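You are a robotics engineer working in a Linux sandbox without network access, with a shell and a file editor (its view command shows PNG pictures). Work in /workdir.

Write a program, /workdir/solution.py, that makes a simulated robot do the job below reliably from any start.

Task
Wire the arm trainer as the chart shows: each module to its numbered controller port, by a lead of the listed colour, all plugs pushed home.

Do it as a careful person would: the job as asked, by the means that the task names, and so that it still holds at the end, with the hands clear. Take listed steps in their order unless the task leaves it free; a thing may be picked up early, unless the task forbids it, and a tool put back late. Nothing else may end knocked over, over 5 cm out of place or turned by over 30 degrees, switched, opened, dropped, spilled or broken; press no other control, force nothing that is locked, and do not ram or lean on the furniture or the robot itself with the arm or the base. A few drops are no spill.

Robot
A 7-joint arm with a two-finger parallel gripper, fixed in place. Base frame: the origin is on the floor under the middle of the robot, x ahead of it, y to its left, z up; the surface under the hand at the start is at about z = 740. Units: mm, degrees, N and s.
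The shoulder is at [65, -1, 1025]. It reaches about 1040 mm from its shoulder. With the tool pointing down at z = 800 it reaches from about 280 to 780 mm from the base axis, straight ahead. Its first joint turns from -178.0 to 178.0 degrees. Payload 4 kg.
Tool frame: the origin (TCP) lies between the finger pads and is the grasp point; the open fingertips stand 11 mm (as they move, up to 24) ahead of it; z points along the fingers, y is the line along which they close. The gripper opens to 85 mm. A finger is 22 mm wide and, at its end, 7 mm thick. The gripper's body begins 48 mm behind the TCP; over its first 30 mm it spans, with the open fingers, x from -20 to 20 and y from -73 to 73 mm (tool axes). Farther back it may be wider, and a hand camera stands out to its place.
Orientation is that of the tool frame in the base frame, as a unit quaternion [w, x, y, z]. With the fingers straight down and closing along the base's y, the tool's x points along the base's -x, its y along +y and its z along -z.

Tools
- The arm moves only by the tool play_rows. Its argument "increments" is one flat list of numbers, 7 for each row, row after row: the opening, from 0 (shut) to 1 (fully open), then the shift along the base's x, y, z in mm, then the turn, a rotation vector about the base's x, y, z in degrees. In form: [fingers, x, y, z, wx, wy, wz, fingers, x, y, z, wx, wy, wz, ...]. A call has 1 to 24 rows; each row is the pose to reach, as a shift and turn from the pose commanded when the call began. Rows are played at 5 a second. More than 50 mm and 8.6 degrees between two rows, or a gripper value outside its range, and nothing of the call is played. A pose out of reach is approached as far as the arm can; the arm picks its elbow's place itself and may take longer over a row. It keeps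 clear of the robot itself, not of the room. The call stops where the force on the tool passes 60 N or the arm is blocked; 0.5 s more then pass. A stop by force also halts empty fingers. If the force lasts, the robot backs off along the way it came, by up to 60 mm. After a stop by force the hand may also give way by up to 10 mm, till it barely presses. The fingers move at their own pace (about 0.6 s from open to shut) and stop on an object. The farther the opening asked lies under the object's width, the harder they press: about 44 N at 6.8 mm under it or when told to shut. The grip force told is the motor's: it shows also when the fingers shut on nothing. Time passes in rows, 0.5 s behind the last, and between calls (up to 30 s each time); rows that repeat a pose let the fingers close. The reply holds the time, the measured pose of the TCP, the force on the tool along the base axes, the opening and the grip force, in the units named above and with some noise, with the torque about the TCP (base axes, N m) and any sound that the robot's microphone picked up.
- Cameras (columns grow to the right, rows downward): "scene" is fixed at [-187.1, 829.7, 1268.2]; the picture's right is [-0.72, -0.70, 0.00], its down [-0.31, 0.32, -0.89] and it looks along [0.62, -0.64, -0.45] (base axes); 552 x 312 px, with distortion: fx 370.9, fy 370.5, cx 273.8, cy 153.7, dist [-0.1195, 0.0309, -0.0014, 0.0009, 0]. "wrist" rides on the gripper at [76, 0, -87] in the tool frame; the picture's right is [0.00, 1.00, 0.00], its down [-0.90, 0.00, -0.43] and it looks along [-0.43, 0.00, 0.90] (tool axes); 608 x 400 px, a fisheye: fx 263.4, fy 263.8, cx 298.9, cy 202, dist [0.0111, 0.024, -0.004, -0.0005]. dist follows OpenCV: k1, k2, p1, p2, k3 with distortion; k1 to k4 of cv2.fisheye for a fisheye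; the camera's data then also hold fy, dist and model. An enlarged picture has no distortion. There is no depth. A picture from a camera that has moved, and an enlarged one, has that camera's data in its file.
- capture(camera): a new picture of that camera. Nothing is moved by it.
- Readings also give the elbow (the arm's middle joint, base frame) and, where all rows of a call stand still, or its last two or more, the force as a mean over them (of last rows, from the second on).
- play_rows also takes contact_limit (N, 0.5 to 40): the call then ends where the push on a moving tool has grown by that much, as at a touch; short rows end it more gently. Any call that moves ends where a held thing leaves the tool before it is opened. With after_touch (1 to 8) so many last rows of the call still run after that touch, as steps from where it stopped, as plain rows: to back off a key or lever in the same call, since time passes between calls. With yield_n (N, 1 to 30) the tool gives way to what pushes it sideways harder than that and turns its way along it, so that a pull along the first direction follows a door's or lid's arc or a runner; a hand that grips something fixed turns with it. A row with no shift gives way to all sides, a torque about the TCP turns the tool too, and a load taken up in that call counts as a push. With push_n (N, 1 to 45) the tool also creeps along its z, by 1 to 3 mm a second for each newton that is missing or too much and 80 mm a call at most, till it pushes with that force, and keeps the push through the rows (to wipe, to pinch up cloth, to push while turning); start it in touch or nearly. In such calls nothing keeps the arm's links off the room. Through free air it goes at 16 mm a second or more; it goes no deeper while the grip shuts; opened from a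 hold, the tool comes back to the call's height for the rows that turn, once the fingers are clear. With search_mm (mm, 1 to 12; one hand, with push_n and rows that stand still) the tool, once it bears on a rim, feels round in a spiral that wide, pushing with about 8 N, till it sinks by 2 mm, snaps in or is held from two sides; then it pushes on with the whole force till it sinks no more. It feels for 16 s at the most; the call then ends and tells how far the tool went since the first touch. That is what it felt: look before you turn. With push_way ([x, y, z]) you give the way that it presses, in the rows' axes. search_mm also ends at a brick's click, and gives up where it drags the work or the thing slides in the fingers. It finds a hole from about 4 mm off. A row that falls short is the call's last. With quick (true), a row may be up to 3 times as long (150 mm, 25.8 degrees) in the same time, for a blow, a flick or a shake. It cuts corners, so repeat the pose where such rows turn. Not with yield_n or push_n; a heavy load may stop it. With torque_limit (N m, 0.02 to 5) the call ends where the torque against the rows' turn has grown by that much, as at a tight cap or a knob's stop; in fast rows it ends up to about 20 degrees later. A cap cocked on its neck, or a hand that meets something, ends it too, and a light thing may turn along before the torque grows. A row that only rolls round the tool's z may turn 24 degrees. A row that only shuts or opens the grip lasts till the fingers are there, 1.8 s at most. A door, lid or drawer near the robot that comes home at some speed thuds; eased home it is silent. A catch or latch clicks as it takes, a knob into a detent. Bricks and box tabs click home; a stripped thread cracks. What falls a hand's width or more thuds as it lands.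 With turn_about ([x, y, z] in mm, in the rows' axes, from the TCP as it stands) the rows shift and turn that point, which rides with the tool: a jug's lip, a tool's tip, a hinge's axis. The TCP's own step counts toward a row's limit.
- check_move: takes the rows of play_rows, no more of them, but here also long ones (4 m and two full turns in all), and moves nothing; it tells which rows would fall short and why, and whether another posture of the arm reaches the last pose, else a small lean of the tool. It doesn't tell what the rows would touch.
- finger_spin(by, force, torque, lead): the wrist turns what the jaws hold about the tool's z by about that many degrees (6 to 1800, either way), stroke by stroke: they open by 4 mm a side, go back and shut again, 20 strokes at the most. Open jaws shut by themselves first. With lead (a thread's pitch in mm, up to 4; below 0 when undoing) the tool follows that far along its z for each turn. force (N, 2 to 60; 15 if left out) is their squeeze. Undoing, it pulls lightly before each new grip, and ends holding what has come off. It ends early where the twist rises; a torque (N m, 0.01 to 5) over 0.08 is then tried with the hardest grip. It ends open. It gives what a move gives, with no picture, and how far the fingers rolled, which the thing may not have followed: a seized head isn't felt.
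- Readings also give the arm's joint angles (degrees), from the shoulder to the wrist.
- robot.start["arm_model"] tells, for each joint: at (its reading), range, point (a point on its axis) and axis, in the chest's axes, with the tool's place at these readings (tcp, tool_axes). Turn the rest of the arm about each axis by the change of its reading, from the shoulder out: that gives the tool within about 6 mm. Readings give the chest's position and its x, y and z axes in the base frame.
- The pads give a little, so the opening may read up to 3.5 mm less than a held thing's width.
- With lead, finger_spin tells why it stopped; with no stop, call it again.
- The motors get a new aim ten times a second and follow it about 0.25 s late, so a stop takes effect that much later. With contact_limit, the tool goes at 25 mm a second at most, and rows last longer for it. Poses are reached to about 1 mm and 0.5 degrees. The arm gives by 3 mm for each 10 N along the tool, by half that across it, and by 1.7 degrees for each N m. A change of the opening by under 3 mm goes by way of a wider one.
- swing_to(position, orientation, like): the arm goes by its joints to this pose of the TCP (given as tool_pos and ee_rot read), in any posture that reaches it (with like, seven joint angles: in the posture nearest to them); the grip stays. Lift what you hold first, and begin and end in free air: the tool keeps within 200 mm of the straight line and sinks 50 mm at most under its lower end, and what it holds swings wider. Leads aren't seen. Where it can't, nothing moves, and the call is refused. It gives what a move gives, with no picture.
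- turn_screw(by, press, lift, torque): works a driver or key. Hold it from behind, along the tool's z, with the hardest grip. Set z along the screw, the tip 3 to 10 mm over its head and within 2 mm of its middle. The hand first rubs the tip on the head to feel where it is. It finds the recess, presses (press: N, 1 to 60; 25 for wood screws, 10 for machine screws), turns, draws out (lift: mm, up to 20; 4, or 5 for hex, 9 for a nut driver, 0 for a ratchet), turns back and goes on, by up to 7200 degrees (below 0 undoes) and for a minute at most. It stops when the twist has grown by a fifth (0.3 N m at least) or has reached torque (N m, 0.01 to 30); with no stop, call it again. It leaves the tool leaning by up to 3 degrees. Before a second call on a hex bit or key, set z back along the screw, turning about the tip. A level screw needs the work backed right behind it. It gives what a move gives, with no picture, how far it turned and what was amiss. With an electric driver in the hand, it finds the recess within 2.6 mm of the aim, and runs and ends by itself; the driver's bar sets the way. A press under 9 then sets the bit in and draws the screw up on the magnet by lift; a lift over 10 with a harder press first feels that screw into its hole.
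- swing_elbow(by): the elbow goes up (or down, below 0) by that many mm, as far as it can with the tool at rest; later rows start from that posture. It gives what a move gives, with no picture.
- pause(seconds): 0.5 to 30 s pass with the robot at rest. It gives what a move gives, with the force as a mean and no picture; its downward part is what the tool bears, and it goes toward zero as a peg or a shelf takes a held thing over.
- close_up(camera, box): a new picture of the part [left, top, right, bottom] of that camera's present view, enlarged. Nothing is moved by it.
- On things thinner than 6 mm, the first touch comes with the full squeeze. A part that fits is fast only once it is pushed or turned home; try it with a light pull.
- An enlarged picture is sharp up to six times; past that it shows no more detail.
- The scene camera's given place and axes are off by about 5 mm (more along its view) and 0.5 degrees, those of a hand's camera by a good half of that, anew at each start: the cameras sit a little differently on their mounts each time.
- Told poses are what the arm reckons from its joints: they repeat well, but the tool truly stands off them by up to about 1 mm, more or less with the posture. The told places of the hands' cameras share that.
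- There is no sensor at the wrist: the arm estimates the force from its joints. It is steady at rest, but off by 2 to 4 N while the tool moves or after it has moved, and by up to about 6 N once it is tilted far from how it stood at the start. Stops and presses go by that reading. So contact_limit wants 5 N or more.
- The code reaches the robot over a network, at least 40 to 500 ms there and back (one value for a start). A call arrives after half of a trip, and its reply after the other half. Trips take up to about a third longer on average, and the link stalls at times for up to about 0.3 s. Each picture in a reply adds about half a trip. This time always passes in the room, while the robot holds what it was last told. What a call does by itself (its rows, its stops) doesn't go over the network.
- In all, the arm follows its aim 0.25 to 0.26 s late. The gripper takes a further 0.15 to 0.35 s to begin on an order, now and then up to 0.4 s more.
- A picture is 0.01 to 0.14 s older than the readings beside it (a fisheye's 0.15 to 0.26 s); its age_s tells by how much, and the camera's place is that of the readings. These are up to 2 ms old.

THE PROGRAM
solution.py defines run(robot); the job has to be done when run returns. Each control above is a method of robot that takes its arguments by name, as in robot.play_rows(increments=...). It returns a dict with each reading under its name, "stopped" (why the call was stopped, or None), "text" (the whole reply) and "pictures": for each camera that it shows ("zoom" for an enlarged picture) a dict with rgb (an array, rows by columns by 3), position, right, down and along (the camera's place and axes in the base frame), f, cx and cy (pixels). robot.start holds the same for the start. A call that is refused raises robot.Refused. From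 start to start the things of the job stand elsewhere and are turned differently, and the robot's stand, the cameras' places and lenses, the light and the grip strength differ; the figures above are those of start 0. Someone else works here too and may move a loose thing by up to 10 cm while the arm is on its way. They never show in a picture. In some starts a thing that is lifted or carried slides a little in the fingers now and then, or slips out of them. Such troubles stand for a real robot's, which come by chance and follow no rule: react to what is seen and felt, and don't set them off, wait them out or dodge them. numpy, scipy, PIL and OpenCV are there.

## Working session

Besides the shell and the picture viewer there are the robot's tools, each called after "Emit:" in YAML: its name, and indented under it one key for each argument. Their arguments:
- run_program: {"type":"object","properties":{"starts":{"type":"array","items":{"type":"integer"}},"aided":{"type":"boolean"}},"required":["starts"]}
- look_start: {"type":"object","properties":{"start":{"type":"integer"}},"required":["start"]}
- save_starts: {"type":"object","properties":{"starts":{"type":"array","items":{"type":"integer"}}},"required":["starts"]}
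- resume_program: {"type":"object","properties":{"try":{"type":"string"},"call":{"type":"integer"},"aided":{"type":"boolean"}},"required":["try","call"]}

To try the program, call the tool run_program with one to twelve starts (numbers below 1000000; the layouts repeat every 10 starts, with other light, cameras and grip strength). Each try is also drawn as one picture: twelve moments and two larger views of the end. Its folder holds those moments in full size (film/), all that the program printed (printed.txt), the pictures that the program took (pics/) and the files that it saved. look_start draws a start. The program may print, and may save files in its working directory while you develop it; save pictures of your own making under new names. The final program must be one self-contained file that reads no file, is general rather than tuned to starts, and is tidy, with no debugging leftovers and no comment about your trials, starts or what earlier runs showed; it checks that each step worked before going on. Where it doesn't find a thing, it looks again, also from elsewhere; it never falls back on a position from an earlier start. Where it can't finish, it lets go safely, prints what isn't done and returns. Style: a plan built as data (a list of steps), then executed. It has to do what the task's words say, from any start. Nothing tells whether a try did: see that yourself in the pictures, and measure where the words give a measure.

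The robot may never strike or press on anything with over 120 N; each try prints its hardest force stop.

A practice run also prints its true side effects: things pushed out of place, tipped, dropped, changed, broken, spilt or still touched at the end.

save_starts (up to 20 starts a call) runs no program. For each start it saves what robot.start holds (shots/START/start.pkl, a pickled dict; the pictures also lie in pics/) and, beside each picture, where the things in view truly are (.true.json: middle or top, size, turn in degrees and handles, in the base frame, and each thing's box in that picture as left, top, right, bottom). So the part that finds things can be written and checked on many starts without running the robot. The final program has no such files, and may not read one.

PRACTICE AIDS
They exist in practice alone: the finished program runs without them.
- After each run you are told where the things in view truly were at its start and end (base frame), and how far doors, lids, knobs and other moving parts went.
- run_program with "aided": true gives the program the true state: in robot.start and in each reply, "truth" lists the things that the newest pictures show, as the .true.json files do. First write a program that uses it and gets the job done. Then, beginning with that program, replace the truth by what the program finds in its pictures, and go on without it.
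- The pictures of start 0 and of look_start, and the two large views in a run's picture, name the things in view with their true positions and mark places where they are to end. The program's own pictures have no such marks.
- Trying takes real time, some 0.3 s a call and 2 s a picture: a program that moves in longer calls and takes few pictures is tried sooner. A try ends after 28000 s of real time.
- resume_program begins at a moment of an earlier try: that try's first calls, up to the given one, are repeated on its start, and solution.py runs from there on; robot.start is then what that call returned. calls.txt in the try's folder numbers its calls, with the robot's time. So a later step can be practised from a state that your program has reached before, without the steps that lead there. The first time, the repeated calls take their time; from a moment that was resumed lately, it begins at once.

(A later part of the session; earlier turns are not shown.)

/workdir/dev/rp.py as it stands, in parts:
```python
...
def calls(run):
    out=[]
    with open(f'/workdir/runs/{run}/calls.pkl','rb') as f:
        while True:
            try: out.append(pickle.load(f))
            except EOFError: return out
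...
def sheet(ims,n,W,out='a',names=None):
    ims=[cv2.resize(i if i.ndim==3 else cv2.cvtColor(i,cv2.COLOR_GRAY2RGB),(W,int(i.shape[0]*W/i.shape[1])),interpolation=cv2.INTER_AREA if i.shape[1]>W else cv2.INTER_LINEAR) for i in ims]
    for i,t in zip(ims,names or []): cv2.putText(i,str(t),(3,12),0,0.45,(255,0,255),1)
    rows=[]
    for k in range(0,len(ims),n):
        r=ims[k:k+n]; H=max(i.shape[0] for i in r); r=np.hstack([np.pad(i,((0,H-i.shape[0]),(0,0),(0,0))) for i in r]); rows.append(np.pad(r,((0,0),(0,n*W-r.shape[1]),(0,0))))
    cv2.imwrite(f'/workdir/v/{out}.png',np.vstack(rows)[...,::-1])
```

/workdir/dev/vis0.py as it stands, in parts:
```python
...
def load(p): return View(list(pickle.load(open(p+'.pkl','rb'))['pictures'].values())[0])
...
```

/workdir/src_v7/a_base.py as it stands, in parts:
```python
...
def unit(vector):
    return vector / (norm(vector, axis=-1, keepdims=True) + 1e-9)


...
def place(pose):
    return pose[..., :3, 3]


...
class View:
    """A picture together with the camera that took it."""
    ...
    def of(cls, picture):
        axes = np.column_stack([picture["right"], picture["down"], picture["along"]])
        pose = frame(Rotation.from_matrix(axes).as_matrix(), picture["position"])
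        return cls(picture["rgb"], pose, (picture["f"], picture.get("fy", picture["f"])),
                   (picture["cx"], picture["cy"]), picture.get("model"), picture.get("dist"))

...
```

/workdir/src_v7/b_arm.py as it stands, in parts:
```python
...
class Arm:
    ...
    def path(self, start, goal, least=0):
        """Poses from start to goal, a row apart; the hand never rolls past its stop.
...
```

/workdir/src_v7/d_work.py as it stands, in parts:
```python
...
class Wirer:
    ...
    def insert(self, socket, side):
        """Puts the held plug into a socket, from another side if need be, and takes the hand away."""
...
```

```bash
cd /workdir && cat src/a_base.py; cat dev/rp.py | head -80; ls runs 2>/dev/null | tail -3; ls | head -50
```

```text
"""Wires the arm trainer as its chart shows.

The hand camera surveys the trainer and reads the chart; from that a plan is made, one step for
each lead. A plug lies flat but goes in upright, so it is gripped at a slant from behind and the
hand then tips over. While the first plug of a lead is carried, the second hangs free and is laid
down where it can be gripped in the same way.

Poses are 4 x 4 matrices in the base frame (or stacks of them); units are mm, degrees and N.
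A plug's frame lies in the middle of its body, with x along the pin.
"""
from collections import Counter, defaultdict, namedtuple
from contextlib import suppress
from copy import deepcopy
from functools import cached_property, lru_cache

import cv2
import numpy as np
from numpy.linalg import inv, norm
from scipy.optimize import least_squares, linear_sum_assignment
from scipy.spatial.distance import cdist
from scipy.spatial.transform import Rotation

AHEAD, ASIDE, UP = np.eye(3)
TABLE_Z = 740.0

# The leads.
BODY = np.array([13.0, 6.0, 6.0])       # half sizes of a plug's body
ROUNDING = 2.1                          # radius of its edges
TIP = np.array([27.0, 0.0, 0.0])        # end of the pin
BOOT = np.array([-21.0, 0.0, 0.0])      # where the cable leaves the plug
DIAGONAL = 17.0                         # across the body's edges
PIN = 14.0
PLUG_HEIGHT = 34.0                      # of a seated plug
CABLE = 284.0
BEND = 22.0                             # the length over which a hanging cable bends

# Range of hue; strong and weak channel; their least contrast; brightness from which glare sets in.
COLOURS = {"red": (-12, 12, 0, 2, 0.34, 170),
           "orange": (12, 39, 0, 2, 0.39, 170),
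           "yellow": (39, 70, 0, 2, 0.33, 170),
           "green": (105, 160, 1, 2, 0.20, 190),
           "blue": (205, 236, 2, 1, 0.22, 255)}

# The trainer: boxes as (left, right, near, far), heights above the mat.
DECK = 30.0                             # tops of the controller and the modules
RING_DEPTH = 0.7                        # a socket's ring shows this far under the deck
MAT = (-437, 437, -183, 183)
PLATE = (-220, 220, -160, 160)
CONTROLLER = (-98, 98, -50, 50)
MODULE = (-80, 20, -40, 24)             # from its socket, as are the next two
MODULE_PART = (-76, -29, -14, 19)
MODULE_LABEL = (-79, 19, -39, -18)

# The hand.
STROKE = 85.0
FINGERTIP = 23.8                        # ahead of the TCP when nearly shut
PAD = 11.0                              # half a finger's width
AJAR = 25.0                             # the opening with which a plug is approached and left

UNFIT = 1000.0                          # a pose that costs this much can't be used


class Trouble(Exception):
    """A step didn't work out as it should."""


# ---------------------------------------------------------------------------- geometry

def wrap(angle):
    return (angle + 180) % 360 - 180


def heading(angle):
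    angle = np.radians(angle)
    return np.stack([np.cos(angle), np.sin(angle), np.zeros_like(angle)], -1)


def bearing(vector):
    return np.degrees(np.arctan2(vector[..., 1], vector[..., 0]))


def unit(vector):
    return vector / (norm(vector, axis=-1, keepdims=True) + 1e-9)


def level_distance(a, b):
    return norm(a[..., :2] - b[..., :2], axis=-1)


def euler(order, *angles):
    angles = np.stack(np.broadcast_arrays(*angles), -1)
    turns = Rotation.from_euler(order, angles.reshape(-1, len(order)), degrees=True)
    return turns.as_matrix().reshape(angles.shape[:-1] + (3, 3))


def turn(vector):
    turns = Rotation.from_rotvec(np.reshape(vector, (-1, 3)), degrees=True)
    return turns.as_matrix().reshape(np.shape(vector) + (3,))


def turn_between(a, b):
    """The rotation vector, in base axes, from the orientation of pose a to that of pose b."""
    return Rotation.from_matrix(b[..., :3, :3] @ inv(a[..., :3, :3])).as_rotvec(degrees=True)


def frame(axes=np.eye(3), origin=(0, 0, 0)):
    pose = np.tile(np.eye(4), np.broadcast_shapes(np.shape(axes)[:-2], np.shape(origin)[:-1]) + (1, 1))
    pose[..., :3, :3], pose[..., :3, 3] = axes, origin
    return pose


def place(pose):
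    return pose[..., :3, 3]


def shifted(pose, shift):
    return frame(pose[..., :3, :3], place(pose) + shift)


def apply(pose, points):
    """Points given in the pose's frame, in the base frame."""
    points = np.asarray(points, float)
    origin = place(pose) if pose.ndim == 2 or points.ndim == 1 else place(pose)[..., None, :]
    return points @ np.swapaxes(pose[..., :3, :3], -1, -2) + origin


def grid(*ranges):
    """All combinations of the values, one to a row."""
    return np.stack(np.meshgrid(*ranges, indexing="ij"), -1).reshape(-1, len(ranges)).astype(float)


def corners(box, z=0.0):
    left, right, near, far = box
    return np.array([[left, near, z], [right, near, z], [right, far, z], [left, far, z]], float)


def raster(box, step):
    """The points of a box as the pixels of a picture taken from above."""
    left, right, near, far = box
    x, y = np.meshgrid(np.arange(left, right, step), np.arange(far, near, -step))
    return np.dstack([x, y, np.zeros_like(x)])


def attitude(side, lean):
    """Tool axes with the camera toward the bearing `side` and the fingers leaning that way."""
    return euler("ZYX", side, -np.asarray(lean), 180)


def tilt_and_spin(pose):
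    """A tool's orientation as its tilt from straight down (a rotation vector) and its camera's bearing."""
    along = pose[..., :3, 2]
    axis = np.cross(-UP, along)
    size = norm(axis, axis=-1, keepdims=True) + 1e-12
    tilt = axis / size * np.degrees(np.arctan2(size, -along[..., 2:]))
    return tilt, bearing((turn(-tilt) @ pose[..., :3, :3])[..., 0])


def shortfall(value, least, ample):
    """The cost of a margin: 0 where it is ample, 10 at the least that will do, unfit below that."""
    return 10 * np.clip((ample - value) / (ample - least), 0, None) + UNFIT * (value < least)


# ---------------------------------------------------------------------------- pictures

def pick_out(image, pixels):
    return cv2.remap(image, pixels.astype(np.float32), None, cv2.INTER_LINEAR)


class View:
    """A picture together with the camera that took it."""

    def __init__(self, rgb, pose, focal, centre, model=None, dist=None):
        self.rgb, self.pose, self.model, self.dist = rgb, pose, model, dist
        self.focal, self.centre = np.array(focal, float), np.array(centre, float)

    @classmethod
    def of(cls, picture):
        axes = np.column_stack([picture["right"], picture["down"], picture["along"]])
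        pose = frame(Rotation.from_matrix(axes).as_matrix(), picture["position"])
        return cls(picture["rgb"], pose, (picture["f"], picture.get("fy", picture["f"])),
                   (picture["cx"], picture["cy"]), picture.get("model"), picture.get("dist"))

    def pixels(self, local):
        """Where points given in the camera's frame appear."""
        if self.model == "fisheye":
            radius = norm(local[..., :2], axis=-1, keepdims=True) + 1e-9
            angle = np.arctan2(radius, local[..., 2:])
            plane = local[..., :2] / radius * angle * np.polyval([*self.dist[3::-1], 1], angle ** 2)
        else:
            plane = local[..., :2] / np.maximum(local[..., 2:], 1e-3)
            if self.dist is not None:
                k1, k2, _, _, k3 = self.dist
                squared = np.minimum((plane ** 2).sum(-1, keepdims=True), 1.5)
                plane = plane * np.polyval([k3, k2, k1, 1], squared)
        return plane * self.focal + self.centre

    def project(self, points):
        return self.pixels(apply(inv(self.pose), points))

    def scale(self, point):
        """Pixels to the mm at that point."""
        return self.focal[0] / apply(inv(self.pose), point)[..., 2]

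    def on_level(self, pixels, z):
        """The points at height z that the pixels of an undistorted picture show."""
        plane = (np.asarray(pixels) - self.centre) / self.focal
        ray = np.concatenate([plane, np.ones_like(plane[..., :1])], -1) @ self.pose[:3, :3].T
        return place(self.pose) + ray * ((z - self.pose[2, 3]) / ray[..., 2])[..., None]

    def sample(self, points, image=None):
        """The picture (or an image that matches it) at a two-dimensional array of points."""
        return pick_out(self.rgb if image is None else image, self.project(points))

    def cover(self, image, pose, half_sizes, value):
        """Paints over a box where it shows, in an image that matches the picture."""
        outline = self.project(apply(pose, grid((-1, 1), (-1, 1), (-1, 1)) * half_sizes))
        return cv2.fillConvexPoly(image, cv2.convexHull(np.rint(outline).astype(np.int32)), value)


def white_balance(rgb):
    """Gains that make the picture's brighter parts grey."""
    pixels = rgb.reshape(-1, 3).astype(np.float32) + 1
    pale = pixels.min(1)
    pixels = pixels[(pale > np.percentile(pale, 55)) & (pixels.max(1) < 250)]
    return 1 / np.median(pixels / pixels.mean(1, keepdims=True), 0)


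def tints(rgb, gains, slack=0):
    """For each colour of lead, how strongly the pixels have it; over 1 is beyond doubt."""
    balanced = cv2.GaussianBlur(rgb.astype(np.float32) * gains.astype(np.float32), (0, 0), 0.6)
    hue, _, value = cv2.split(cv2.cvtColor(balanced, cv2.COLOR_RGB2HSV))
    return {name: ((hue - low + slack) % 360 < high - low + 2 * slack)
            * np.clip((balanced[..., strong] - balanced[..., weak]) / least / (np.minimum(value, glare) + 25), 0, 2)
            for name, (low, high, strong, weak, least, glare) in COLOURS.items()}


def colour_masks(rgb, gains):
    return {name: (tint > 1).astype(np.uint8) for name, tint in tints(rgb, gains).items()}


def morph(mask, operation, radius):
    size = 2 * max(1, int(round(radius))) + 1
    return cv2.morphologyEx(mask, operation, cv2.getStructuringElement(cv2.MORPH_ELLIPSE, (size, size)))


def blobs(mask):
    """The pixels (column, row) of each connected part of a mask."""
    count, labels, boxes, _ = cv2.connectedComponentsWithStats(mask)
    return [np.argwhere(labels[y:y + h, x:x + w] == k)[:, ::-1] + (x, y)
            for k, (x, y, w, h, _) in enumerate(boxes) if k]


def find_rings(view, plane, box, least):
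    """The empty sockets that show within a box on a plane, best first."""
    step, half = 0.4, 23
    radius = np.hypot(*np.mgrid[-half:half + 1, -half:half + 1]) * step
    ring = 1.0 * ((radius > 4.4) & (radius < 7.6)) + 0.8 * ((radius > 2.2) & (radius < 3.0))
    points = apply(plane, raster(box, step))
    score = cv2.matchTemplate(view.sample(points).min(2).astype(np.float32),
                              cv2.GaussianBlur(ring.astype(np.float32), (0, 0), 0.8), cv2.TM_CCOEFF_NORMED)
    peaks = (score == morph(score, cv2.MORPH_DILATE, 10)) & (score > least)
    found = []
    for y, x in sorted(np.argwhere(peaks[1:-1, 1:-1]) + 1, key=lambda at: -score[at[0], at[1]]):
        dx, dy = [(a - c) / (2 * (a - 2 * b + c) - 1e-9)
                  for a, b, c in (score[y, x - 1:x + 2], score[y - 1:y + 2, x])]
        found.append(points[y + half, x + half] + plane[:3, :2] @ [dx * step, -dy * step])
    return found


# ---------------------------------------------------------------------------- a plug in a picture

# Points on the edges of pin and boot: place along the plug; radius; the edge's slope, if it runs lengthwise;
# its weight; the way along the plug in which colour lies; angles round the plug from the camera's side.
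ROUND_EDGES = np.array([(*edge, angle) for *edge, angles in [
    (26.75, 0.7, np.nan, 2.0, 0, (-25, 25)),
    (25.65, 1.2, -0.45, 1.0, 0, (-90, 90)),
    (23.5, 1.7, 0.0, 0.6, 0, (-90, 90)),
    (20.0, 1.7, 0.0, 0.6, 0, (-90, 90)),
    (-13.0, 3.9, np.nan, 1.2, 1, (-45, -15, 15, 45)),
    (-16.5, 3.3, 0.17, 0.6, 0, (-90, 90)),
    (-19.5, 2.8, 0.17, 0.6, 0, (-90, 90)),
    (-21.0, 1.9, np.nan, 1.5, -1, (-25, 25))] for angle in angles])

# Points of a plug, and how much it counts that they have its colour.
PATCHES = np.vstack([grid((-9, -3, 3, 9), (-2.5, 2.5), (0,), (0.125,)), [[-23.5, 0, 0, 0.15]],
                     grid((-19, -17.5, 20, 24), (0,), (0,), (-0.25,))])
PIN_AND_BOOT = grid((19, 21.5, 24, -16.5, -18, -19.5), (0,), (0,))
REVERSED = frame(euler("Z", 180))


def contour(eye):
    """The edges of a plug as they show from each of these places in its frame.

    Gives points, the way the edge runs at each, the way to its coloured side, and their weights.
    """
    core, parts = BODY - ROUNDING - [0, 0.05, 0.05], []
    behind = eye[:, :1] < -BODY[0]
    for axis, count, weight in ((AHEAD, 6, 0.6), (ASIDE, 5, 1.0), (UP, 5, 1.0)):
        for sign in (-1, 1):
            corner = 0
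            for _ in range(2):
                outward = sign * unit(np.cross(axis, eye - corner))
                corner = np.sign(outward) * core
            points = (corner + ROUNDING * outward)[:, None] + np.outer(np.linspace(-1, 1, count), axis * core)
            across = (points * unit(np.cross(AHEAD, eye))[:, None]).sum(-1)
            hidden = behind & (points[..., 0] < -11) & (abs(across) < 4)
            parts.append((*np.broadcast_arrays(points, axis, -outward[:, None]), weight * ~hidden))
    along, radius, slope, weight, coloured, angle = ROUND_EDGES.T[..., None]
    angle = np.arctan2(eye[:, None, 2:], eye[:, None, 1:2]) + np.radians(angle)
    outward = np.cos(angle) * ASIDE + np.sin(angle) * UP
    runs = np.where(np.isnan(slope), np.cross(AHEAD, outward), AHEAD + slope * outward)
    parts.append((*np.broadcast_arrays(along * AHEAD + radius * outward, runs, coloured * AHEAD),
                  weight.T * (behind | (coloured.T < 1))))
    return [np.concatenate(part, 1) for part in zip(*parts)]


def edge_map(rgb, blur):
    """Each pixel's edge as cosine and sine of twice its direction; faint edges count like strong ones."""
    image = cv2.GaussianBlur(np.sqrt(rgb.astype(np.float32) + 4), (0, 0), blur)
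    image -= 0.5 * image.mean(2, keepdims=True)
    dx, dy = blur * cv2.Sobel(image, -1, 1, 0), blur * cv2.Sobel(image, -1, 0, 1)
    xx, yy, xy = (dx * dx).sum(2), (dy * dy).sum(2), (dx * dy).sum(2)
    return np.dstack([yy - xx, -2 * xy]) / (morph(xx + yy, cv2.MORPH_DILATE, 2 * blur) + 0.4)[..., None]


class Clues:
    """The edges and colours of a picture, to which plugs are fitted."""

    def __init__(self, view, gains, point, roll=0.0):
        scale = float(view.scale(point))
        self.rolled = frame(euler("X", roll))       # the plugs are known to be turned so about their pins
        self.view, self.tints = view, tints(view.rgb, gains, slack=8)
        self.shade = np.log(cv2.GaussianBlur(view.rgb.max(2).astype(np.float32), (0, 0), 0.4 * scale) + 10)
        blurs = sorted({max(blur, 0.7 / scale) for blur in (0.7, 0.35, 0.17)}, reverse=True)
        self.levels = [(blur, edge_map(view.rgb, blur * scale)) for blur in blurs]

    def agreement(self, poses, colour, level=-1):
        """How well plugs at these poses agree with the picture; about 1 for a clear one."""
        (blur, edges), tint = self.levels[level], self.tints[colour]
        local = inv(self.view.pose) @ poses @ self.rolled

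        def pixels(points):
            return self.view.pixels(apply(local, points))

        points, runs, inward, weights = contour(place(inv(local)))
        at = pixels(points)
        runs, reach = pixels(points + runs) - at, (pixels(points + inward) - at) * (0.35 + 1.5 * blur)
        weights = weights * norm(runs, axis=-1)
        cos, sin = np.moveaxis(unit(runs), -1, 0)
        match = (pick_out(edges, at) * np.dstack([cos * cos - sin * sin, 2 * cos * sin])).sum(-1)
        step = pick_out(tint, at + reach) - pick_out(tint, at - reach)
        match *= np.where(inward.any(-1), np.clip(0.15 + 2.5 * step, 0, 1), 1)
        filled = np.clip(2 * pick_out(tint, pixels(PATCHES[None, :, :3])) - 0.6, 0, 1) @ PATCHES[:, 3]
        gleam = np.tanh(2 * pick_out(self.shade, pixels(PIN_AND_BOOT[None])) @ np.sign(PIN_AND_BOOT[:, 0]) / 3)
        return (match * weights).sum(1) / weights.sum(1) + 0.3 * filled + 0.1 * gleam

    def fit(self, pose, colour, shifts, turns, effort=80):
        """The best pose for a plug near the given one, and its agreement.

        shifts are three vectors, and turns three angles about the plug's axes, by which it may well be off.
        """
        chance = np.random.default_rng(0)

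        def posed(x):
            return shifted(pose @ frame(turn(x[..., 3:] * turns)), x[..., :3] @ shifts)

        trials = chance.normal(size=(40 * effort, 6))
        for level, (blur, _) in enumerate(self.levels):
            for _ in range(5):
                merit = self.agreement(posed(trials), colour, level) - 0.006 * (trials ** 2).sum(1)
                best = trials[np.argsort(-merit)[:effort]]
                a, b, c = best[chance.integers(effort, size=(3, 8 * effort))]
                trials = np.vstack([best, a + 0.6 * (b - c) + chance.normal(0, 0.02 * blur, a.shape)])
        found = posed(best[:1])
        return found[0], self.agreement(found, colour)[0]

    def confirm(self, pose, colour, narrow, wide):
        """Fits a plug within narrow bounds, unless the picture clearly asks for the wide ones."""
        (near, fair), (far, better) = self.fit(pose, colour, *narrow, effort=30), self.fit(pose, colour, *wide)
        dbg("fit near", apply(inv(pose), place(near)), turn_between(frame(), inv(pose) @ near), fair, "far", apply(inv(pose), place(far)), turn_between(frame(), inv(pose) @ far), better)  #D
        return (far, better) if better > fair + 0.08 + max(0.93 - better, 0) else (near, fair)
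"""offline helpers: S = the built solution, calls(run) = recorded calls"""
import sys,os,pickle,numpy as np,cv2
os.makedirs('/tmp/rp',exist_ok=True); os.chdir('/tmp/rp'); sys.path.insert(0,'/workdir')
import solution as S
from numpy.linalg import inv,norm
np.set_printoptions(precision=2,suppress=True,linewidth=200)
def calls(run):
    out=[]
    with open(f'/workdir/runs/{run}/calls.pkl','rb') as f:
        while True:
            try: out.append(pickle.load(f))
            except EOFError: return out
def state(run,n=None):
    fs=sorted(f for f in os.listdir(f'/workdir/runs/{run}') if f.startswith('state') and (n is None or int(f[5:9])<=n))
    return pickle.load(open(f'/workdir/runs/{run}/{fs[-1]}','rb'))
def view(c,n,mount=np.eye(4)):
    v=S.View.of(list(c[n][2]['pictures'].values())[0]); v.pose=v.pose@mount; return v
class Fake:
    class Refused(Exception): pass
    def __init__(s,c,at=0): s.c=c; s.start=c[0][2]; s.i=at
    def __getattr__(s,name):
        def f(**k):
            s.i+=1
            while s.c[s.i][0]!=name: s.i+=1
            return s.c[s.i][2]
        return f
def pose_at(c,n):
    while not(isinstance(c[n][2],dict) and 'tool_pos' in c[n][2]): n-=1
    return c[n][2]
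def bench_at(run,n,c=None):
    """the bench as it was after the look that ended with call n"""
    c=c or calls(run); b=S.Bench.__new__(S.Bench); b.arm=S.Arm(Fake(c,n-3)); st=state(run,n); b.arm.mount=st.pop('mount'); b.__dict__.update(st); b.seated={k:S.Plug(*p) for k,p in b.seated.items()}; b.plugged=dict(b.seated)
    b.arm.take(pose_at(c,n)); b.arm.move=lambda *a,**k:None; b.arm.unwind=lambda:None
    b.look(); return b
def sheet(ims,n,W,out='a',names=None):
    ims=[cv2.resize(i if i.ndim==3 else cv2.cvtColor(i,cv2.COLOR_GRAY2RGB),(W,int(i.shape[0]*W/i.shape[1])),interpolation=cv2.INTER_AREA if i.shape[1]>W else cv2.INTER_LINEAR) for i in ims]
    for i,t in zip(ims,names or []): cv2.putText(i,str(t),(3,12),0,0.45,(255,0,255),1)
    rows=[]
    for k in range(0,len(ims),n):
        r=ims[k:k+n]; H=max(i.shape[0] for i in r); r=np.hstack([np.pad(i,((0,H-i.shape[0]),(0,0),(0,0))) for i in r]); rows.append(np.pad(r,((0,0),(0,n*W-r.shape[1]),(0,0))))
    cv2.imwrite(f'/workdir/v/{out}.png',np.vstack(rows)[...,::-1])
024_start67
024_start68
024_start69
build.py
dev
pics
runs
shots
solution.py
src
src_v1
src_v2
src_v3
src_v4
src_v5
src_v6
src_v7
start0
v
```

```bash
cd /workdir && grep -l "robot's body" runs/0*/calls.txt runs/0*/log.txt 2>/dev/null; cat > dev/body.py <<'E'
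import sys; sys.path.insert(0,'/workdir/dev')
from rp import *
import glob,re
for d in sorted(glob.glob('/workdir/runs/0[12]*')):
    run=os.path.basename(d)
    if not os.path.exists(d+'/calls.pkl'): continue
    try: c=calls(run)
    except Exception as e: continue
    for n,(name,args,r) in enumerate(c):
        t=r['text'] if isinstance(r,dict) and 'text' in r else str(r)
        if "robot's body" in t or 'robot itself' in t or "own body" in t:
            m=[l for l in t.split('\n') if 'body' in l or 'itself' in l]
            print(run,n,name,m)
            if isinstance(r,dict): print('    tcp',r['tool_pos'],'elbow',r['elbow'],'q',r['joint angles'],'F',r['force'])
E
python dev/body.py
```

```text
runs/018_start46/log.txt
runs/018_start47/log.txt
runs/024_start60/log.txt
runs/024_start67/log.txt
018_start46 396 play_rows ["stopped in row 4: the arm was blocked (arm near the robot's body); the commanded pose is now the measured one"]
    tcp [333.1, 264.6, 919.4] elbow [28.9, 253.1, 1359.1] q [98.3, 36.9, 30.0, 110.0, 33.4, 61.3, -131.7] F [-1.5, 2.1, -0.4]
018_start47 676 play_rows ["stopped in row 17: the arm was blocked (arm near the robot's body); the commanded pose is now the measured one"]
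    tcp [287.5, 344.7, 1262.2] elbow [84.0, 34.1, 1444.0] q [62.9, 5.8, -16.7, 68.3, 30.4, 96.4, -47.3] F [0.7, -0.5, -0.8]
018_start47 677 play_rows ["stopped in row 5: the arm was blocked (arm near the robot's body); the commanded pose is now the measured one"]
    tcp [287.2, 343.6, 1279.2] elbow [86.1, 37.9, 1443.0] q [63.2, 6.5, -16.8, 64.3, 30.9, 99.4, -45.7] F [1.4, -0.3, 0.2]
024_start60 351 play_rows ["stopped in row 7: the arm was blocked (forearm on the robot's body); the commanded pose is now the measured one"]
    tcp [290.8, 524.3, 1001.1] elbow [47.0, 159.0, 1413.9] q [96.9, 21.9, 27.1, 101.6, 19.0, 29.6, -49.5] F [2.7, 0.9, -2.3]
024_start60 352 play_rows ["stopped in row 1: the arm was blocked (forearm on the robot's body); the commanded pose is now the measured one"]
    tcp [368.6, 490.0, 1044.7] elbow [45.1, 150.9, 1417.0] q [98.2, 20.6, 33.4, 101.5, 34.3, 31.8, -74.4] F [1.4, -1.7, -4.3]
024_start60 353 play_rows ["stopped in row 1: the arm was blocked (forearm on the robot's body); the commanded pose is now the measured one"]
    tcp [386.6, 479.5, 1058.2] elbow [42.1, 148.0, 1418.1] q [99.6, 20.3, 35.8, 102.3, 40.6, 31.9, -85.1] F [1.0, -0.3, -1.4]
024_start60 354 play_rows ["stopped in row 1: the arm was blocked (forearm on the robot's body); the commanded pose is now the measured one"]
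    tcp [386.3, 480.4, 1059.3] elbow [41.1, 148.9, 1418.2] q [99.9, 20.4, 35.8, 102.1, 41.1, 32.5, -85.9] F [0.1, -0.2, -1.6]
024_start60 355 play_rows ["stopped in row 1: the arm was blocked (arm near the robot's body); the commanded pose is now the measured one"]
    tcp [386.7, 480.3, 1059.3] elbow [41.1, 148.9, 1418.2] q [99.9, 20.5, 35.8, 102.0, 41.1, 32.5, -85.9] F [0.2, 0.3, -0.9]
024_start67 494 play_rows ["stopped in row 1: the arm was blocked (arm near the robot's body); the commanded pose is now the measured one"]
    tcp [296.5, 362.8, 1042.6] elbow [-120.9, 184.0, 1356.8] q [136.9, 37.0, 83.5, 103.4, 2.6, 55.4, -71.6] F [-0.4, -1.5, -0.8]
024_start67 495 play_rows ["stopped in row 1: the arm was blocked (arm near the robot's body); the commanded pose is now the measured one"]
    tcp [296.5, 362.8, 1042.6] elbow [-120.9, 184.0, 1356.8] q [136.9, 37.0, 83.5, 103.4, 2.6, 55.4, -71.6] F [-0.3, -1.3, -0.8]
```

View /workdir/start0/pics/000_scene.png

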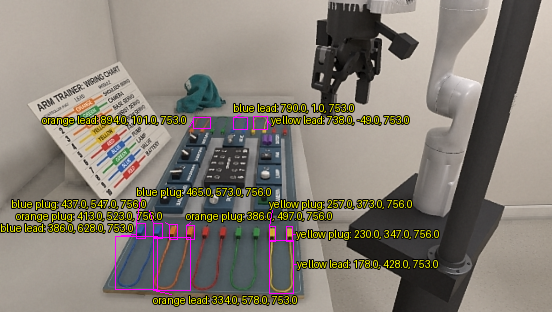

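```bash
cd /workdir && ls runs/024_start60 runs/024_start60/film shots | head -80; cat > dev/mast.py <<'E'
import sys; sys.path.insert(0,'/workdir/dev')
from rp import *
import glob
ims=[]
for run in ['024_start6%d'%k for k in range(10)]:
    with open(f'/workdir/runs/{run}/calls.pkl','rb') as f: c0=pickle.load(f)
    st=c0[2]; p=st['pictures']['scene']
    print(run,np.round(p['position']),np.round(p['along'],2),st['chest position'],st['chest axes'][0],st['tool_pos'],st['joint angles'], np.round(st['arm_model']['point'][0]))
    ims.append(p['rgb'])
sheet(ims,3,552,names=range(60,70))
E
python dev/mast.py
```

```text
runs/024_start60:
calls.pkl
calls.txt
film
film.png
log.txt
pics
printed.txt
solution.py
state0017.pkl
state0024.pkl
state0053.pkl
state0076.pkl
state0104.pkl
state0130.pkl
state0158.pkl
state0182.pkl
state0210.pkl
state0237.pkl
state0256.pkl
state0299.pkl
state0323.pkl
state0343.pkl
state0361.pkl
state0487.pkl
state0502.pkl
state0526.pkl
state0554.pkl
state0577.pkl
state0609.pkl
state0642.pkl
state0671.pkl
state0690.pkl
state0701.pkl
state0728.pkl
state0744.pkl
state0767.pkl
state0795.pkl
state0818.pkl
state0837.pkl
state0865.pkl
state0889.pkl
top0017.jpg
top0024.jpg
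top0053.jpg
top0076.jpg
top0104.jpg
top0130.jpg
top0158.jpg
top0182.jpg
top0210.jpg
top0237.jpg
top0256.jpg
top0299.jpg
top0323.jpg
top0343.jpg
top0361.jpg
top0487.jpg
top0502.jpg
top0526.jpg
top0554.jpg
top0577.jpg
top0609.jpg
top0642.jpg
top0671.jpg
top0690.jpg
top0701.jpg
top0728.jpg
top0744.jpg
top0767.jpg
top0795.jpg
top0818.jpg
top0837.jpg
top0865.jpg
top0889.jpg

runs/024_start60/film:
00_0s.png
01_51s.png
02_111s.png
024_start60 [ 338. -566. 1397.] [ 0.17  0.81 -0.56] [-0.0, -0.0, 1024.8] [1.0, 0.0, 0.0] [-27.0, 459.0, 1008.1] [95.2, 23.8, -8.1, 83.7, 3.4, 72.8, 76.4] [  60.    0. -128.]
024_start61 [-380.  629. 1224.] [ 0.84 -0.35 -0.41] [0.1, 0.1, 1024.8] [1.0, 0.0, 0.0] [57.2, 456.8, 1035.7] [88.7, 21.0, -2.2, 82.3, 0.8, 76.6, 89.0] [  60.    0. -128.]
024_start62 [ 389. -679. 1323.] [ 0.11  0.87 -0.48] [-0.0, 0.1, 1024.8] [1.0, 0.0, 0.0] [134.8, 351.2, 1091.8] [77.3, 6.5, -0.5, 91.1, 0.1, 82.4, 102.2] [  60.    0. -128.]
024_start63 [-291.  530. 1242.] [ 0.85 -0.31 -0.44] [-0.0, 0.0, 1024.7] [1.0, 0.0, 0.0] [426.3, 182.0, 1096.3] [-3.2, 17.4, -41.1, 81.0, 11.4, 85.8, 142.7] [  60.    0. -128.]
024_start64 [ 510. -780. 1133.] [ 0.02  0.96 -0.29] [-0.0, 0.0, 1024.8] [1.0, 0.0, 0.0] [50.3, 373.0, 1068.3] [91.3, 8.9, 0.0, 92.6, 0.0, 78.5, 88.7] [  60.    0. -128.]
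024_start65 [-343.  466. 1140.] [ 0.91 -0.27 -0.32] [0.0, 0.1, 1024.8] [1.0, 0.0, 0.0] [451.4, 87.7, 1104.4] [-31.9, 24.0, -68.3, 80.7, 22.2, 89.9, 145.5] [  60.    0. -128.]
024_start66 [-252.  472. 1175.] [ 0.89 -0.28 -0.37] [0.1, 0.1, 1024.8] [1.0, 0.0, 0.0] [453.0, 318.8, 1027.4] [36.9, 28.0, -3.3, 73.0, 1.6, 79.0, 139.8] [  60.    0. -128.]
024_start67 [ 600. -660. 1425.] [-0.07  0.8  -0.59] [-0.1, -0.0, 1024.8] [1.0, 0.0, 0.0] [1.7, 376.1, 1071.3] [98.3, 9.8, -0.4, 90.9, 0.1, 79.2, 81.3] [  60.    0. -128.]
024_start68 [-387.  349. 1135.] [ 0.95 -0.08 -0.31] [0.1, -0.1, 1024.8] [1.0, 0.0, 0.0] [359.2, 287.7, 996.8] [39.9, 17.4, -5.0, 95.2, 1.6, 67.4, 134.7] [  60.    0. -128.]
024_start69 [-353.  580. 1229.] [ 0.85 -0.29 -0.44] [-0.0, 0.1, 1024.9] [1.0, 0.0, 0.0] [206.8, 380.0, 1042.1] [67.8, 14.3, -1.1, 90.6, 0.3, 75.1, 111.0] [  60.    0. -128.]
```

View /workdir/v/a.png

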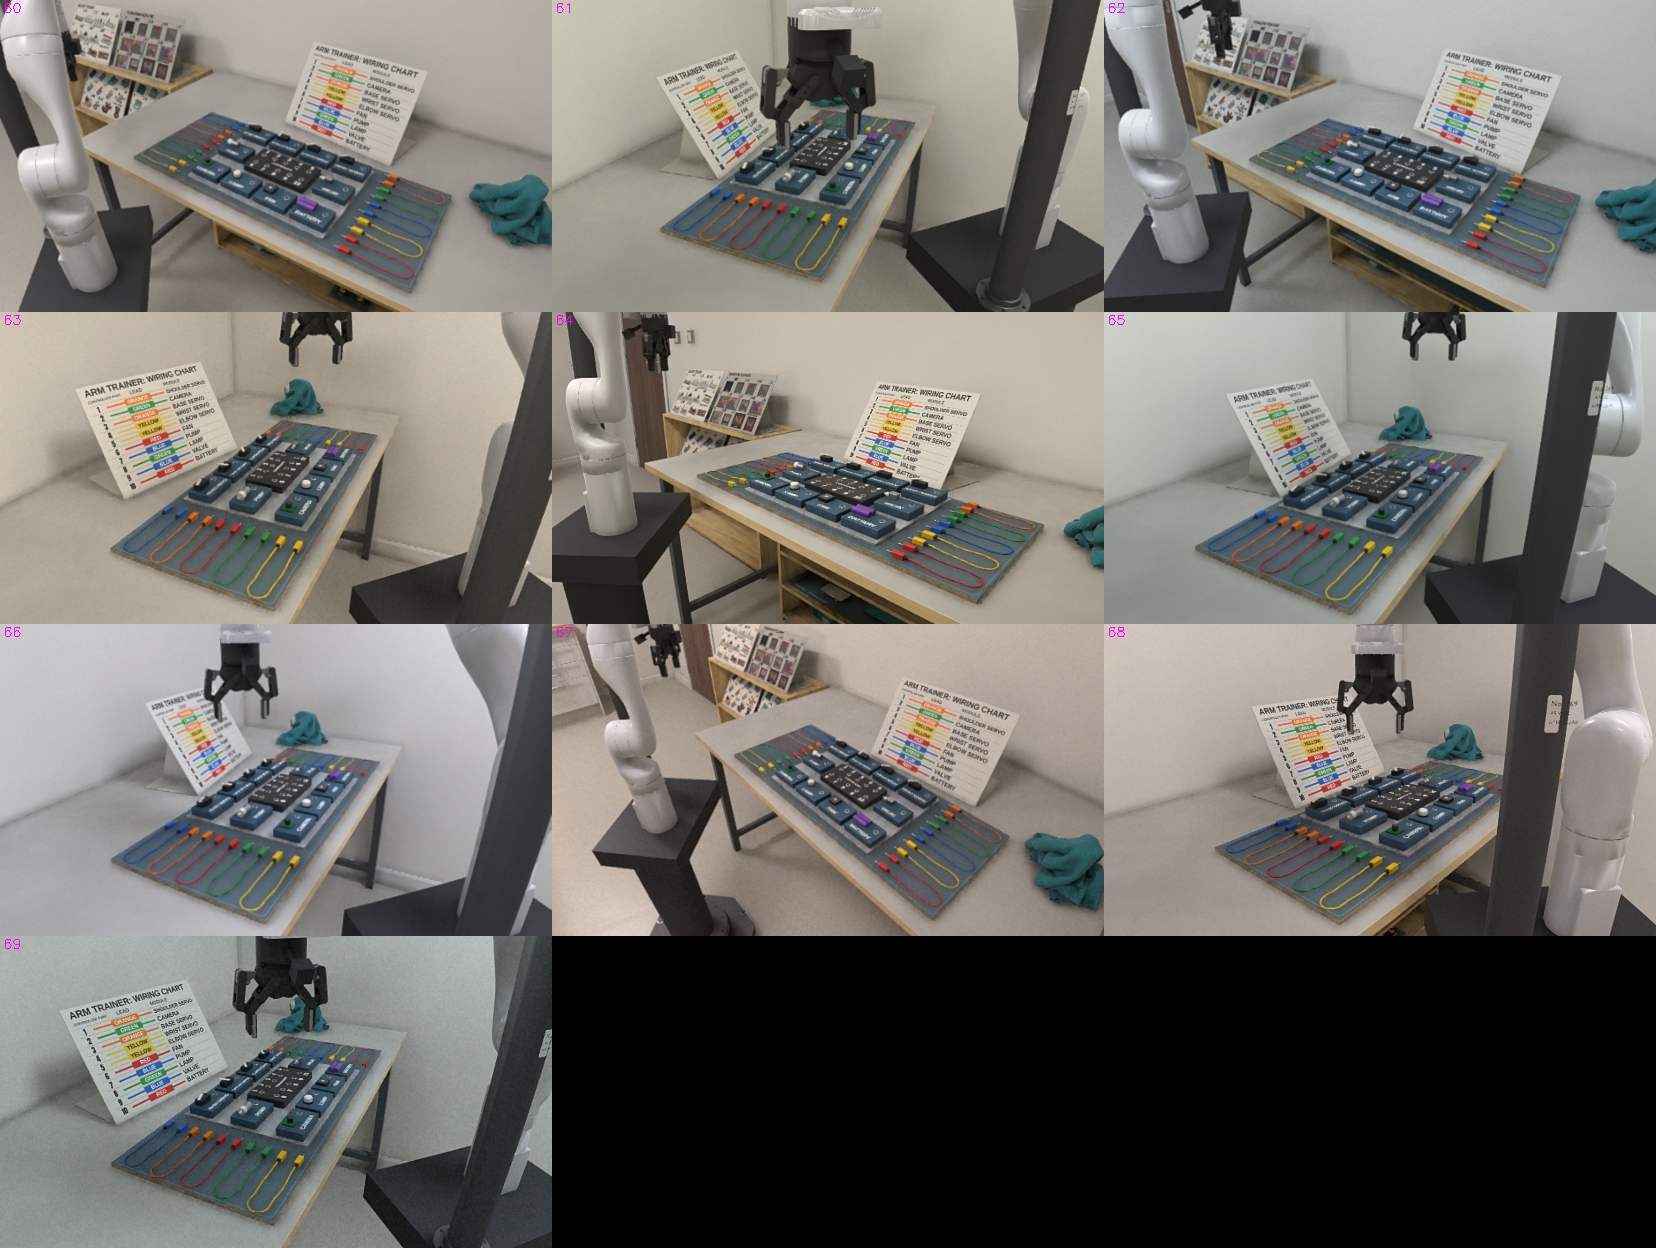

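```bash
cd /workdir && cat > dev/body2.py <<'E'
import sys; sys.path.insert(0,'/workdir/dev')
from rp import *
for run,lo,hi in (('024_start60',344,360),('024_start67',486,500),('018_start46',392,399),('018_start47',672,680)):
    c=calls(run); print(run)
    for n in range(lo,hi):
        name,args,r=c[n]
        if isinstance(r,dict) and 'elbow' in r:
            inc=np.reshape(args.get('increments',[0]*7),(-1,7))
            print(n,name,len(inc),inc[-1,1:].round(),'t',r['t'],'tcp',np.round(r['tool_pos']),'el',np.round(r['elbow']),'q',np.round(r['joint angles']),(r['stopped'] or '')[:70])
# mast
def ray(run,px):
    with open(f'/workdir/runs/{run}/calls.pkl','rb') as f: c0=pickle.load(f)
    p=c0[2]['pictures']['scene']; v=S.View.of(p)
    K=np.array([[v.focal[0],0,v.centre[0]],[0,v.focal[1],v.centre[1]],[0,0,1]])
    u=cv2.undistortPoints(np.array([[px]],float),K,np.array(v.dist))[0,0]
    return S.place(v.pose),v.pose[:3,:3]@[*u,1]
for run,px in (('024_start61',(1008-552,298)),('024_start69',(448,1238-936))):
    o,d=ray(run,px); print(run,o+d*(740-o[2])/d[2])
E
python dev/body2.py; ls runs/024_start60/film
```

```text
024_start60
344 play_rows 12 [ -64.  314. -226.   17.  -17.    4.] t 911.9 tcp [385. 495. 841.] el [ 141.  248. 1355.] q [ 73.  38.  17. 117.   2. -13. -18.] 
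346 play_rows 4 [ 28.  31. -50.   7.  -7.   0.] t 914.7 tcp [412. 526. 791.] el [ 154.  316. 1286.] q [ 74.  51.  19. 116.  -2. -34. -19.] 
347 play_rows 4 [  0.  -0. -16.   0.   0.   0.] t 916.3 tcp [413. 526. 775.] el [ 159.  325. 1273.] q [ 74.  54.  18. 116.  -3. -36. -19.] 
348 play_rows 2 [0. 0. 0. 0. 0. 0.] t 918.0 tcp [413. 526. 775.] el [ 159.  325. 1273.] q [ 74.  54.  18. 116.  -3. -36. -19.] 
350 play_rows 12 [ 0.  0. 60.  0.  0.  0.] t 922.4 tcp [413. 526. 835.] el [ 145.  285. 1322.] q [ 74.  45.  19. 116.  -2. -28. -17.] 
351 play_rows 8 [-187.    8.  206.  -14.   14.   -8.] t 926.7 tcp [ 291.  524. 1001.] el [  47.  159. 1414.] q [ 97.  22.  27. 102.  19.  30. -50.] stopped in row 7: the arm was blocked (forearm on the robot's body); t
352 play_rows 6 [ 0.  0. 30.  0.  0.  0.] t 931.3 tcp [ 369.  490. 1045.] el [  45.  151. 1417.] q [ 98.  21.  33. 102.  34.  32. -74.] stopped in row 1: the arm was blocked (forearm on the robot's body); t
353 play_rows 22 [  -0.   -0. -110.    0.    0.    0.] t 934.6 tcp [ 387.  480. 1058.] el [  42.  148. 1418.] q [100.  20.  36. 102.  41.  32. -85.] stopped in row 1: the arm was blocked (forearm on the robot's body); t
354 play_rows 2 [0. 0. 0. 0. 0. 0.] t 936.1 tcp [ 386.  480. 1059.] el [  41.  149. 1418.] q [100.  20.  36. 102.  41.  32. -86.] stopped in row 1: the arm was blocked (forearm on the robot's body); t
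355 play_rows 1 [0. 0. 5. 0. 0. 0.] t 937.3 tcp [ 387.  480. 1059.] el [  41.  149. 1418.] q [100.  20.  36. 102.  41.  32. -86.] stopped in row 1: the arm was blocked (arm near the robot's body); the
356 play_rows 2 [-0. -0. -0.  0.  0.  0.] t 938.6 tcp [ 387.  480. 1059.] el [  41.  149. 1418.] q [100.  20.  36. 102.  41.  32. -86.] 
357 play_rows 1 [0. 0. 5. 0. 0. 0.] t 939.7 tcp [ 387.  480. 1064.] el [  42.  146. 1419.] q [100.  20.  36. 102.  41.  33. -85.] 
358 play_rows 8 [  62. -299.    2.  -22.   24.   29.] t 942.8 tcp [ 448.  181. 1067.] el [ 109.   -6. 1443.] q [  0.   7. -22.  98.  -4.  60.  23.] 
024_start67
486 play_rows 13 [ -96.  371. -225.    7.  -24.  -55.] t 1158.9 tcp [436. 477. 842.] el [  15.  361. 1236.] q [ 98.  59.  53.  86.  -6.  39. -74.] 
488 play_rows 4 [ 45. -10. -45.  -1.  -2.   1.] t 1161.2 tcp [481. 467. 796.] el [  46.  382. 1202.] q [ 93.  64.  51.  86.  -7.  31. -74.] 
489 play_rows 4 [ -0.  -0. -16.   0.   0.   0.] t 1162.6 tcp [482. 467. 780.] el [  47.  387. 1191.] q [ 93.  66.  50.  86.  -8.  30. -74.] 
490 play_rows 2 [0. 0. 0. 0. 0. 0.] t 1164.3 tcp [482. 467. 780.] el [  47.  387. 1191.] q [ 93.  66.  50.  86.  -8.  30. -74.] 
492 play_rows 12 [ 0.  0. 60.  0.  0.  0.] t 1168.1 tcp [482. 466. 841.] el [  44.  367. 1231.] q [ 94.  60.  52.  86.  -5.  35. -72.] 
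493 play_rows 8 [-184. -104.  202.    0.    0.   -0.] t 1171.4 tcp [ 296.  363. 1042.] el [-121.  184. 1357.] q [137.  37.  84. 103.   2.  55. -72.] 
494 play_rows 11 [  1.  -0. 194.  -0.   0.  -0.] t 1172.2 tcp [ 296.  363. 1043.] el [-121.  184. 1357.] q [137.  37.  84. 103.   3.  55. -72.] stopped in row 1: the arm was blocked (arm near the robot's body); the
495 play_rows 6 [ 0.  0. 30.  0.  0.  0.] t 1173.0 tcp [ 296.  363. 1043.] el [-121.  184. 1357.] q [137.  37.  84. 103.   3.  55. -72.] stopped in row 1: the arm was blocked (arm near the robot's body); the
496 play_rows 22 [  -0.   -0. -110.    0.    0.    0.] t 1178.1 tcp [296. 363. 933.] el [-132.  238. 1314.] q [131.  46.  73. 113.  -4.  40. -75.] 
497 play_rows 22 [  -0.   -0. -110.    0.    0.    0.] t 1183.2 tcp [297. 363. 823.] el [-131.  300. 1250.] q [124.  57.  61. 117. -12.  26. -78.] 
498 play_rows 8 [ -0.  -0. -40.   0.   0.   0.] t 1185.4 tcp [297. 363. 783.] el [-128.  321. 1222.] q [122.  61.  57. 117. -15.  22. -79.] 
499 play_rows 2 [0. 0. 0. 0. 0. 0.] t 1186.9 tcp [297. 363. 783.] el [-128.  320. 1223.] q [122.  61.  57. 117. -15.  22. -79.] 
018_start46
392 play_rows 5 [ -0.  -0. -16.   0.   0.   0.] t 871.8 tcp [319. 293. 774.] el [ -45.  374. 1188.] q [ 107.   67.   42.  100.    9.   54. -127.] 
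393 play_rows 2 [0. 0. 0. 0. 0. 0.] t 873.2 tcp [319. 293. 774.] el [ -45.  374. 1188.] q [ 107.   67.   42.  100.    9.   54. -127.] 
395 play_rows 12 [ 0.  0. 60.  0.  0.  0.] t 876.9 tcp [318. 293. 834.] el [ -48.  349. 1234.] q [ 108.   60.   46.  102.   12.   58. -124.] 
396 play_rows 6 [ 35. -70. 211.   6.   8.  15.] t 879.4 tcp [333. 265. 919.] el [  29.  253. 1359.] q [  98.   37.   30.  110.   33.   61. -132.] stopped in row 4: the arm was blocked (arm near the robot's body); the
397 play_rows 6 [ 0.  0. 30.  0.  0.  0.] t 881.2 tcp [332. 266. 949.] el [  30.  233. 1374.] q [  99.   34.   30.  108.   34.   66. -129.] 
398 play_rows 24 [  36.  179. -111.    5.   -4.  158.] t 886.9 tcp [368. 444. 837.] el [ 460.  -62. 1141.] q [ -8.  75. -66.  97.  14.  33.  80.] 
018_start47
672 play_rows 12 [ 0.  0. 60.  0.  0.  0.] t 1516.5 tcp [823. -17. 842.] el [ 453.   18. 1174.] q [  3.  69.   7.  27.   2.  74. 140.] 
673 play_rows 6 [-88.  24. 194. -12. -18.   8.] t 1518.8 tcp [ 735.    8. 1037.] el [ 279.   78. 1376.] q [ 21.  33.  19.  74.  14.  46. 135.] 
674 play_rows 11 [  0.  -0. 193.  -0.   0.  -0.] t 1521.6 tcp [ 736.    7. 1229.] el [ 289.   61. 1372.] q [ 16.  34.  17.  36.  10.  82. 146.] 
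675 play_rows 24 [-240.  181.   17.   43.  -13.  -54.] t 1527.0 tcp [ 496.  187. 1246.] el [  96.   39. 1442.] q [53.  7. 18. 70. 21. 82. 49.] 
676 play_rows 24 [-266.  201.   19.   47.   -1.  -62.] t 1531.8 tcp [ 288.  345. 1262.] el [  84.   34. 1444.] q [ 63.   6. -17.  68.  30.  96. -47.] stopped in row 17: the arm was blocked (arm near the robot's body); th
677 play_rows 6 [ 0.  0. 30.  0.  0.  0.] t 1533.3 tcp [ 287.  344. 1279.] el [  86.   38. 1443.] q [ 63.   6. -17.  64.  31.  99. -46.] stopped in row 5: the arm was blocked (arm near the robot's body); the
678 play_rows 22 [  -0.   -0. -110.    0.    0.    0.] t 1538.3 tcp [ 288.  344. 1169.] el [  78.   22. 1445.] q [ 61.   4. -17.  87.  30.  81. -55.] 
679 play_rows 22 [  -0.   -0. -110.    0.    0.    0.] t 1543.2 tcp [ 287.  344. 1059.] el [  89.   41. 1443.] q [ 61.   7. -18. 105.  34.  64. -67.] 
024_start61 [-54.91 160.25 740.  ]
024_start69 [-28.78 169.19 740.  ]
00_0s.png
01_51s.png
02_111s.png
03_193s.png
04_318s.png
05_516s.png
06_806s.png
07_1004s.png
08_1235s.png
09_1519s.png
10_1876s.png
11_2309s.png
```

```bash
cd /workdir && cat > dev/mast2.py <<'E'
import sys; sys.path.insert(0,'/workdir/dev')
from rp import *
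import glob
def ray(run,px):
    with open(f'/workdir/runs/{run}/calls.pkl','rb') as f: c0=pickle.load(f)
    p=c0[2]['pictures']['scene']; v=S.View.of(p)
    K=np.array([[v.focal[0],0,v.centre[0]],[0,v.focal[1],v.centre[1]],[0,0,1]])
    u=cv2.undistortPoints(np.array([[px]],float),K,np.array(v.dist))[0,0]
    return S.place(v.pose),v.pose[:3,:3]@[*u,1]
A=[];b=[]
for run,px in (('61',(1033-552,150)),('61',(1008-552,290)),('63',(497,560-312)),('65',(1567-1104,480-312)),('65',(1545-1104,610-312)),('66',(510,840-624)),('68',(1528-1104,780-624)),('69',(487,1120-936)),('60',(8,110)),('64',(583-552,410-312))):
    o,d=ray('024_start'+run,px); n=S.unit(np.array([-d[1],d[0]])); A.append(n); b.append(n@o[:2])
x=np.linalg.lstsq(np.array(A),np.array(b),rcond=None)[0]; print(x,np.array(A)@x-b)
rows=[]
for d in sorted(glob.glob('/workdir/runs/024*'))+sorted(glob.glob('/workdir/runs/018*'))+sorted(glob.glob('/workdir/runs/02[01]*')):
    run=os.path.basename(d)
    if not os.path.exists(d+'/calls.pkl'): continue
    for n,(name,args,r) in enumerate(calls(run)):
        if isinstance(r,dict) and 'elbow' in r:
            R=S.Rotation.from_quat(np.roll(r['ee_rot'],-1)).as_matrix()
            rows.append((run,n,r['elbow'],np.array(r['tool_pos'])-309.5*R[:,2],r['joint angles'],'body' in (r['stopped'] or '')))
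pickle.dump(rows,open('/tmp/rp/elb.pkl','wb'))
E=np.array([r[2] for r in rows]);W=np.array([r[3] for r in rows]);bad=np.array([r[5] for r in rows])
im=np.full((900,1800,3),255,np.uint8)
for k,P in enumerate((E,W)):
    f=lambda p:(int(k*900+250+p[0]*0.8),int(500-p[1]*0.8))
    for p,bb in sorted(zip(P.tolist(),bad),key=lambda t:t[1]):
        h=np.clip((p[2]-1000)/500,0,1)
        cv2.circle(im,f(p),6 if bb else 1,(255,0,255) if bb else (int(255*h),0,int(255*(1-h))),-1)
    cv2.circle(im,f(x),20,(0,0,0),2); cv2.circle(im,f((60,0)),5,(0,150,0),-1)
cv2.imwrite('/workdir/v/a.png',im[...,::-1])
E
python dev/mast2.py
```

```text
[-65.77 183.83] [-14.19   1.11   2.27   3.03   7.45  -6.74   1.76 -16.01  -0.24 -21.4 ]
```

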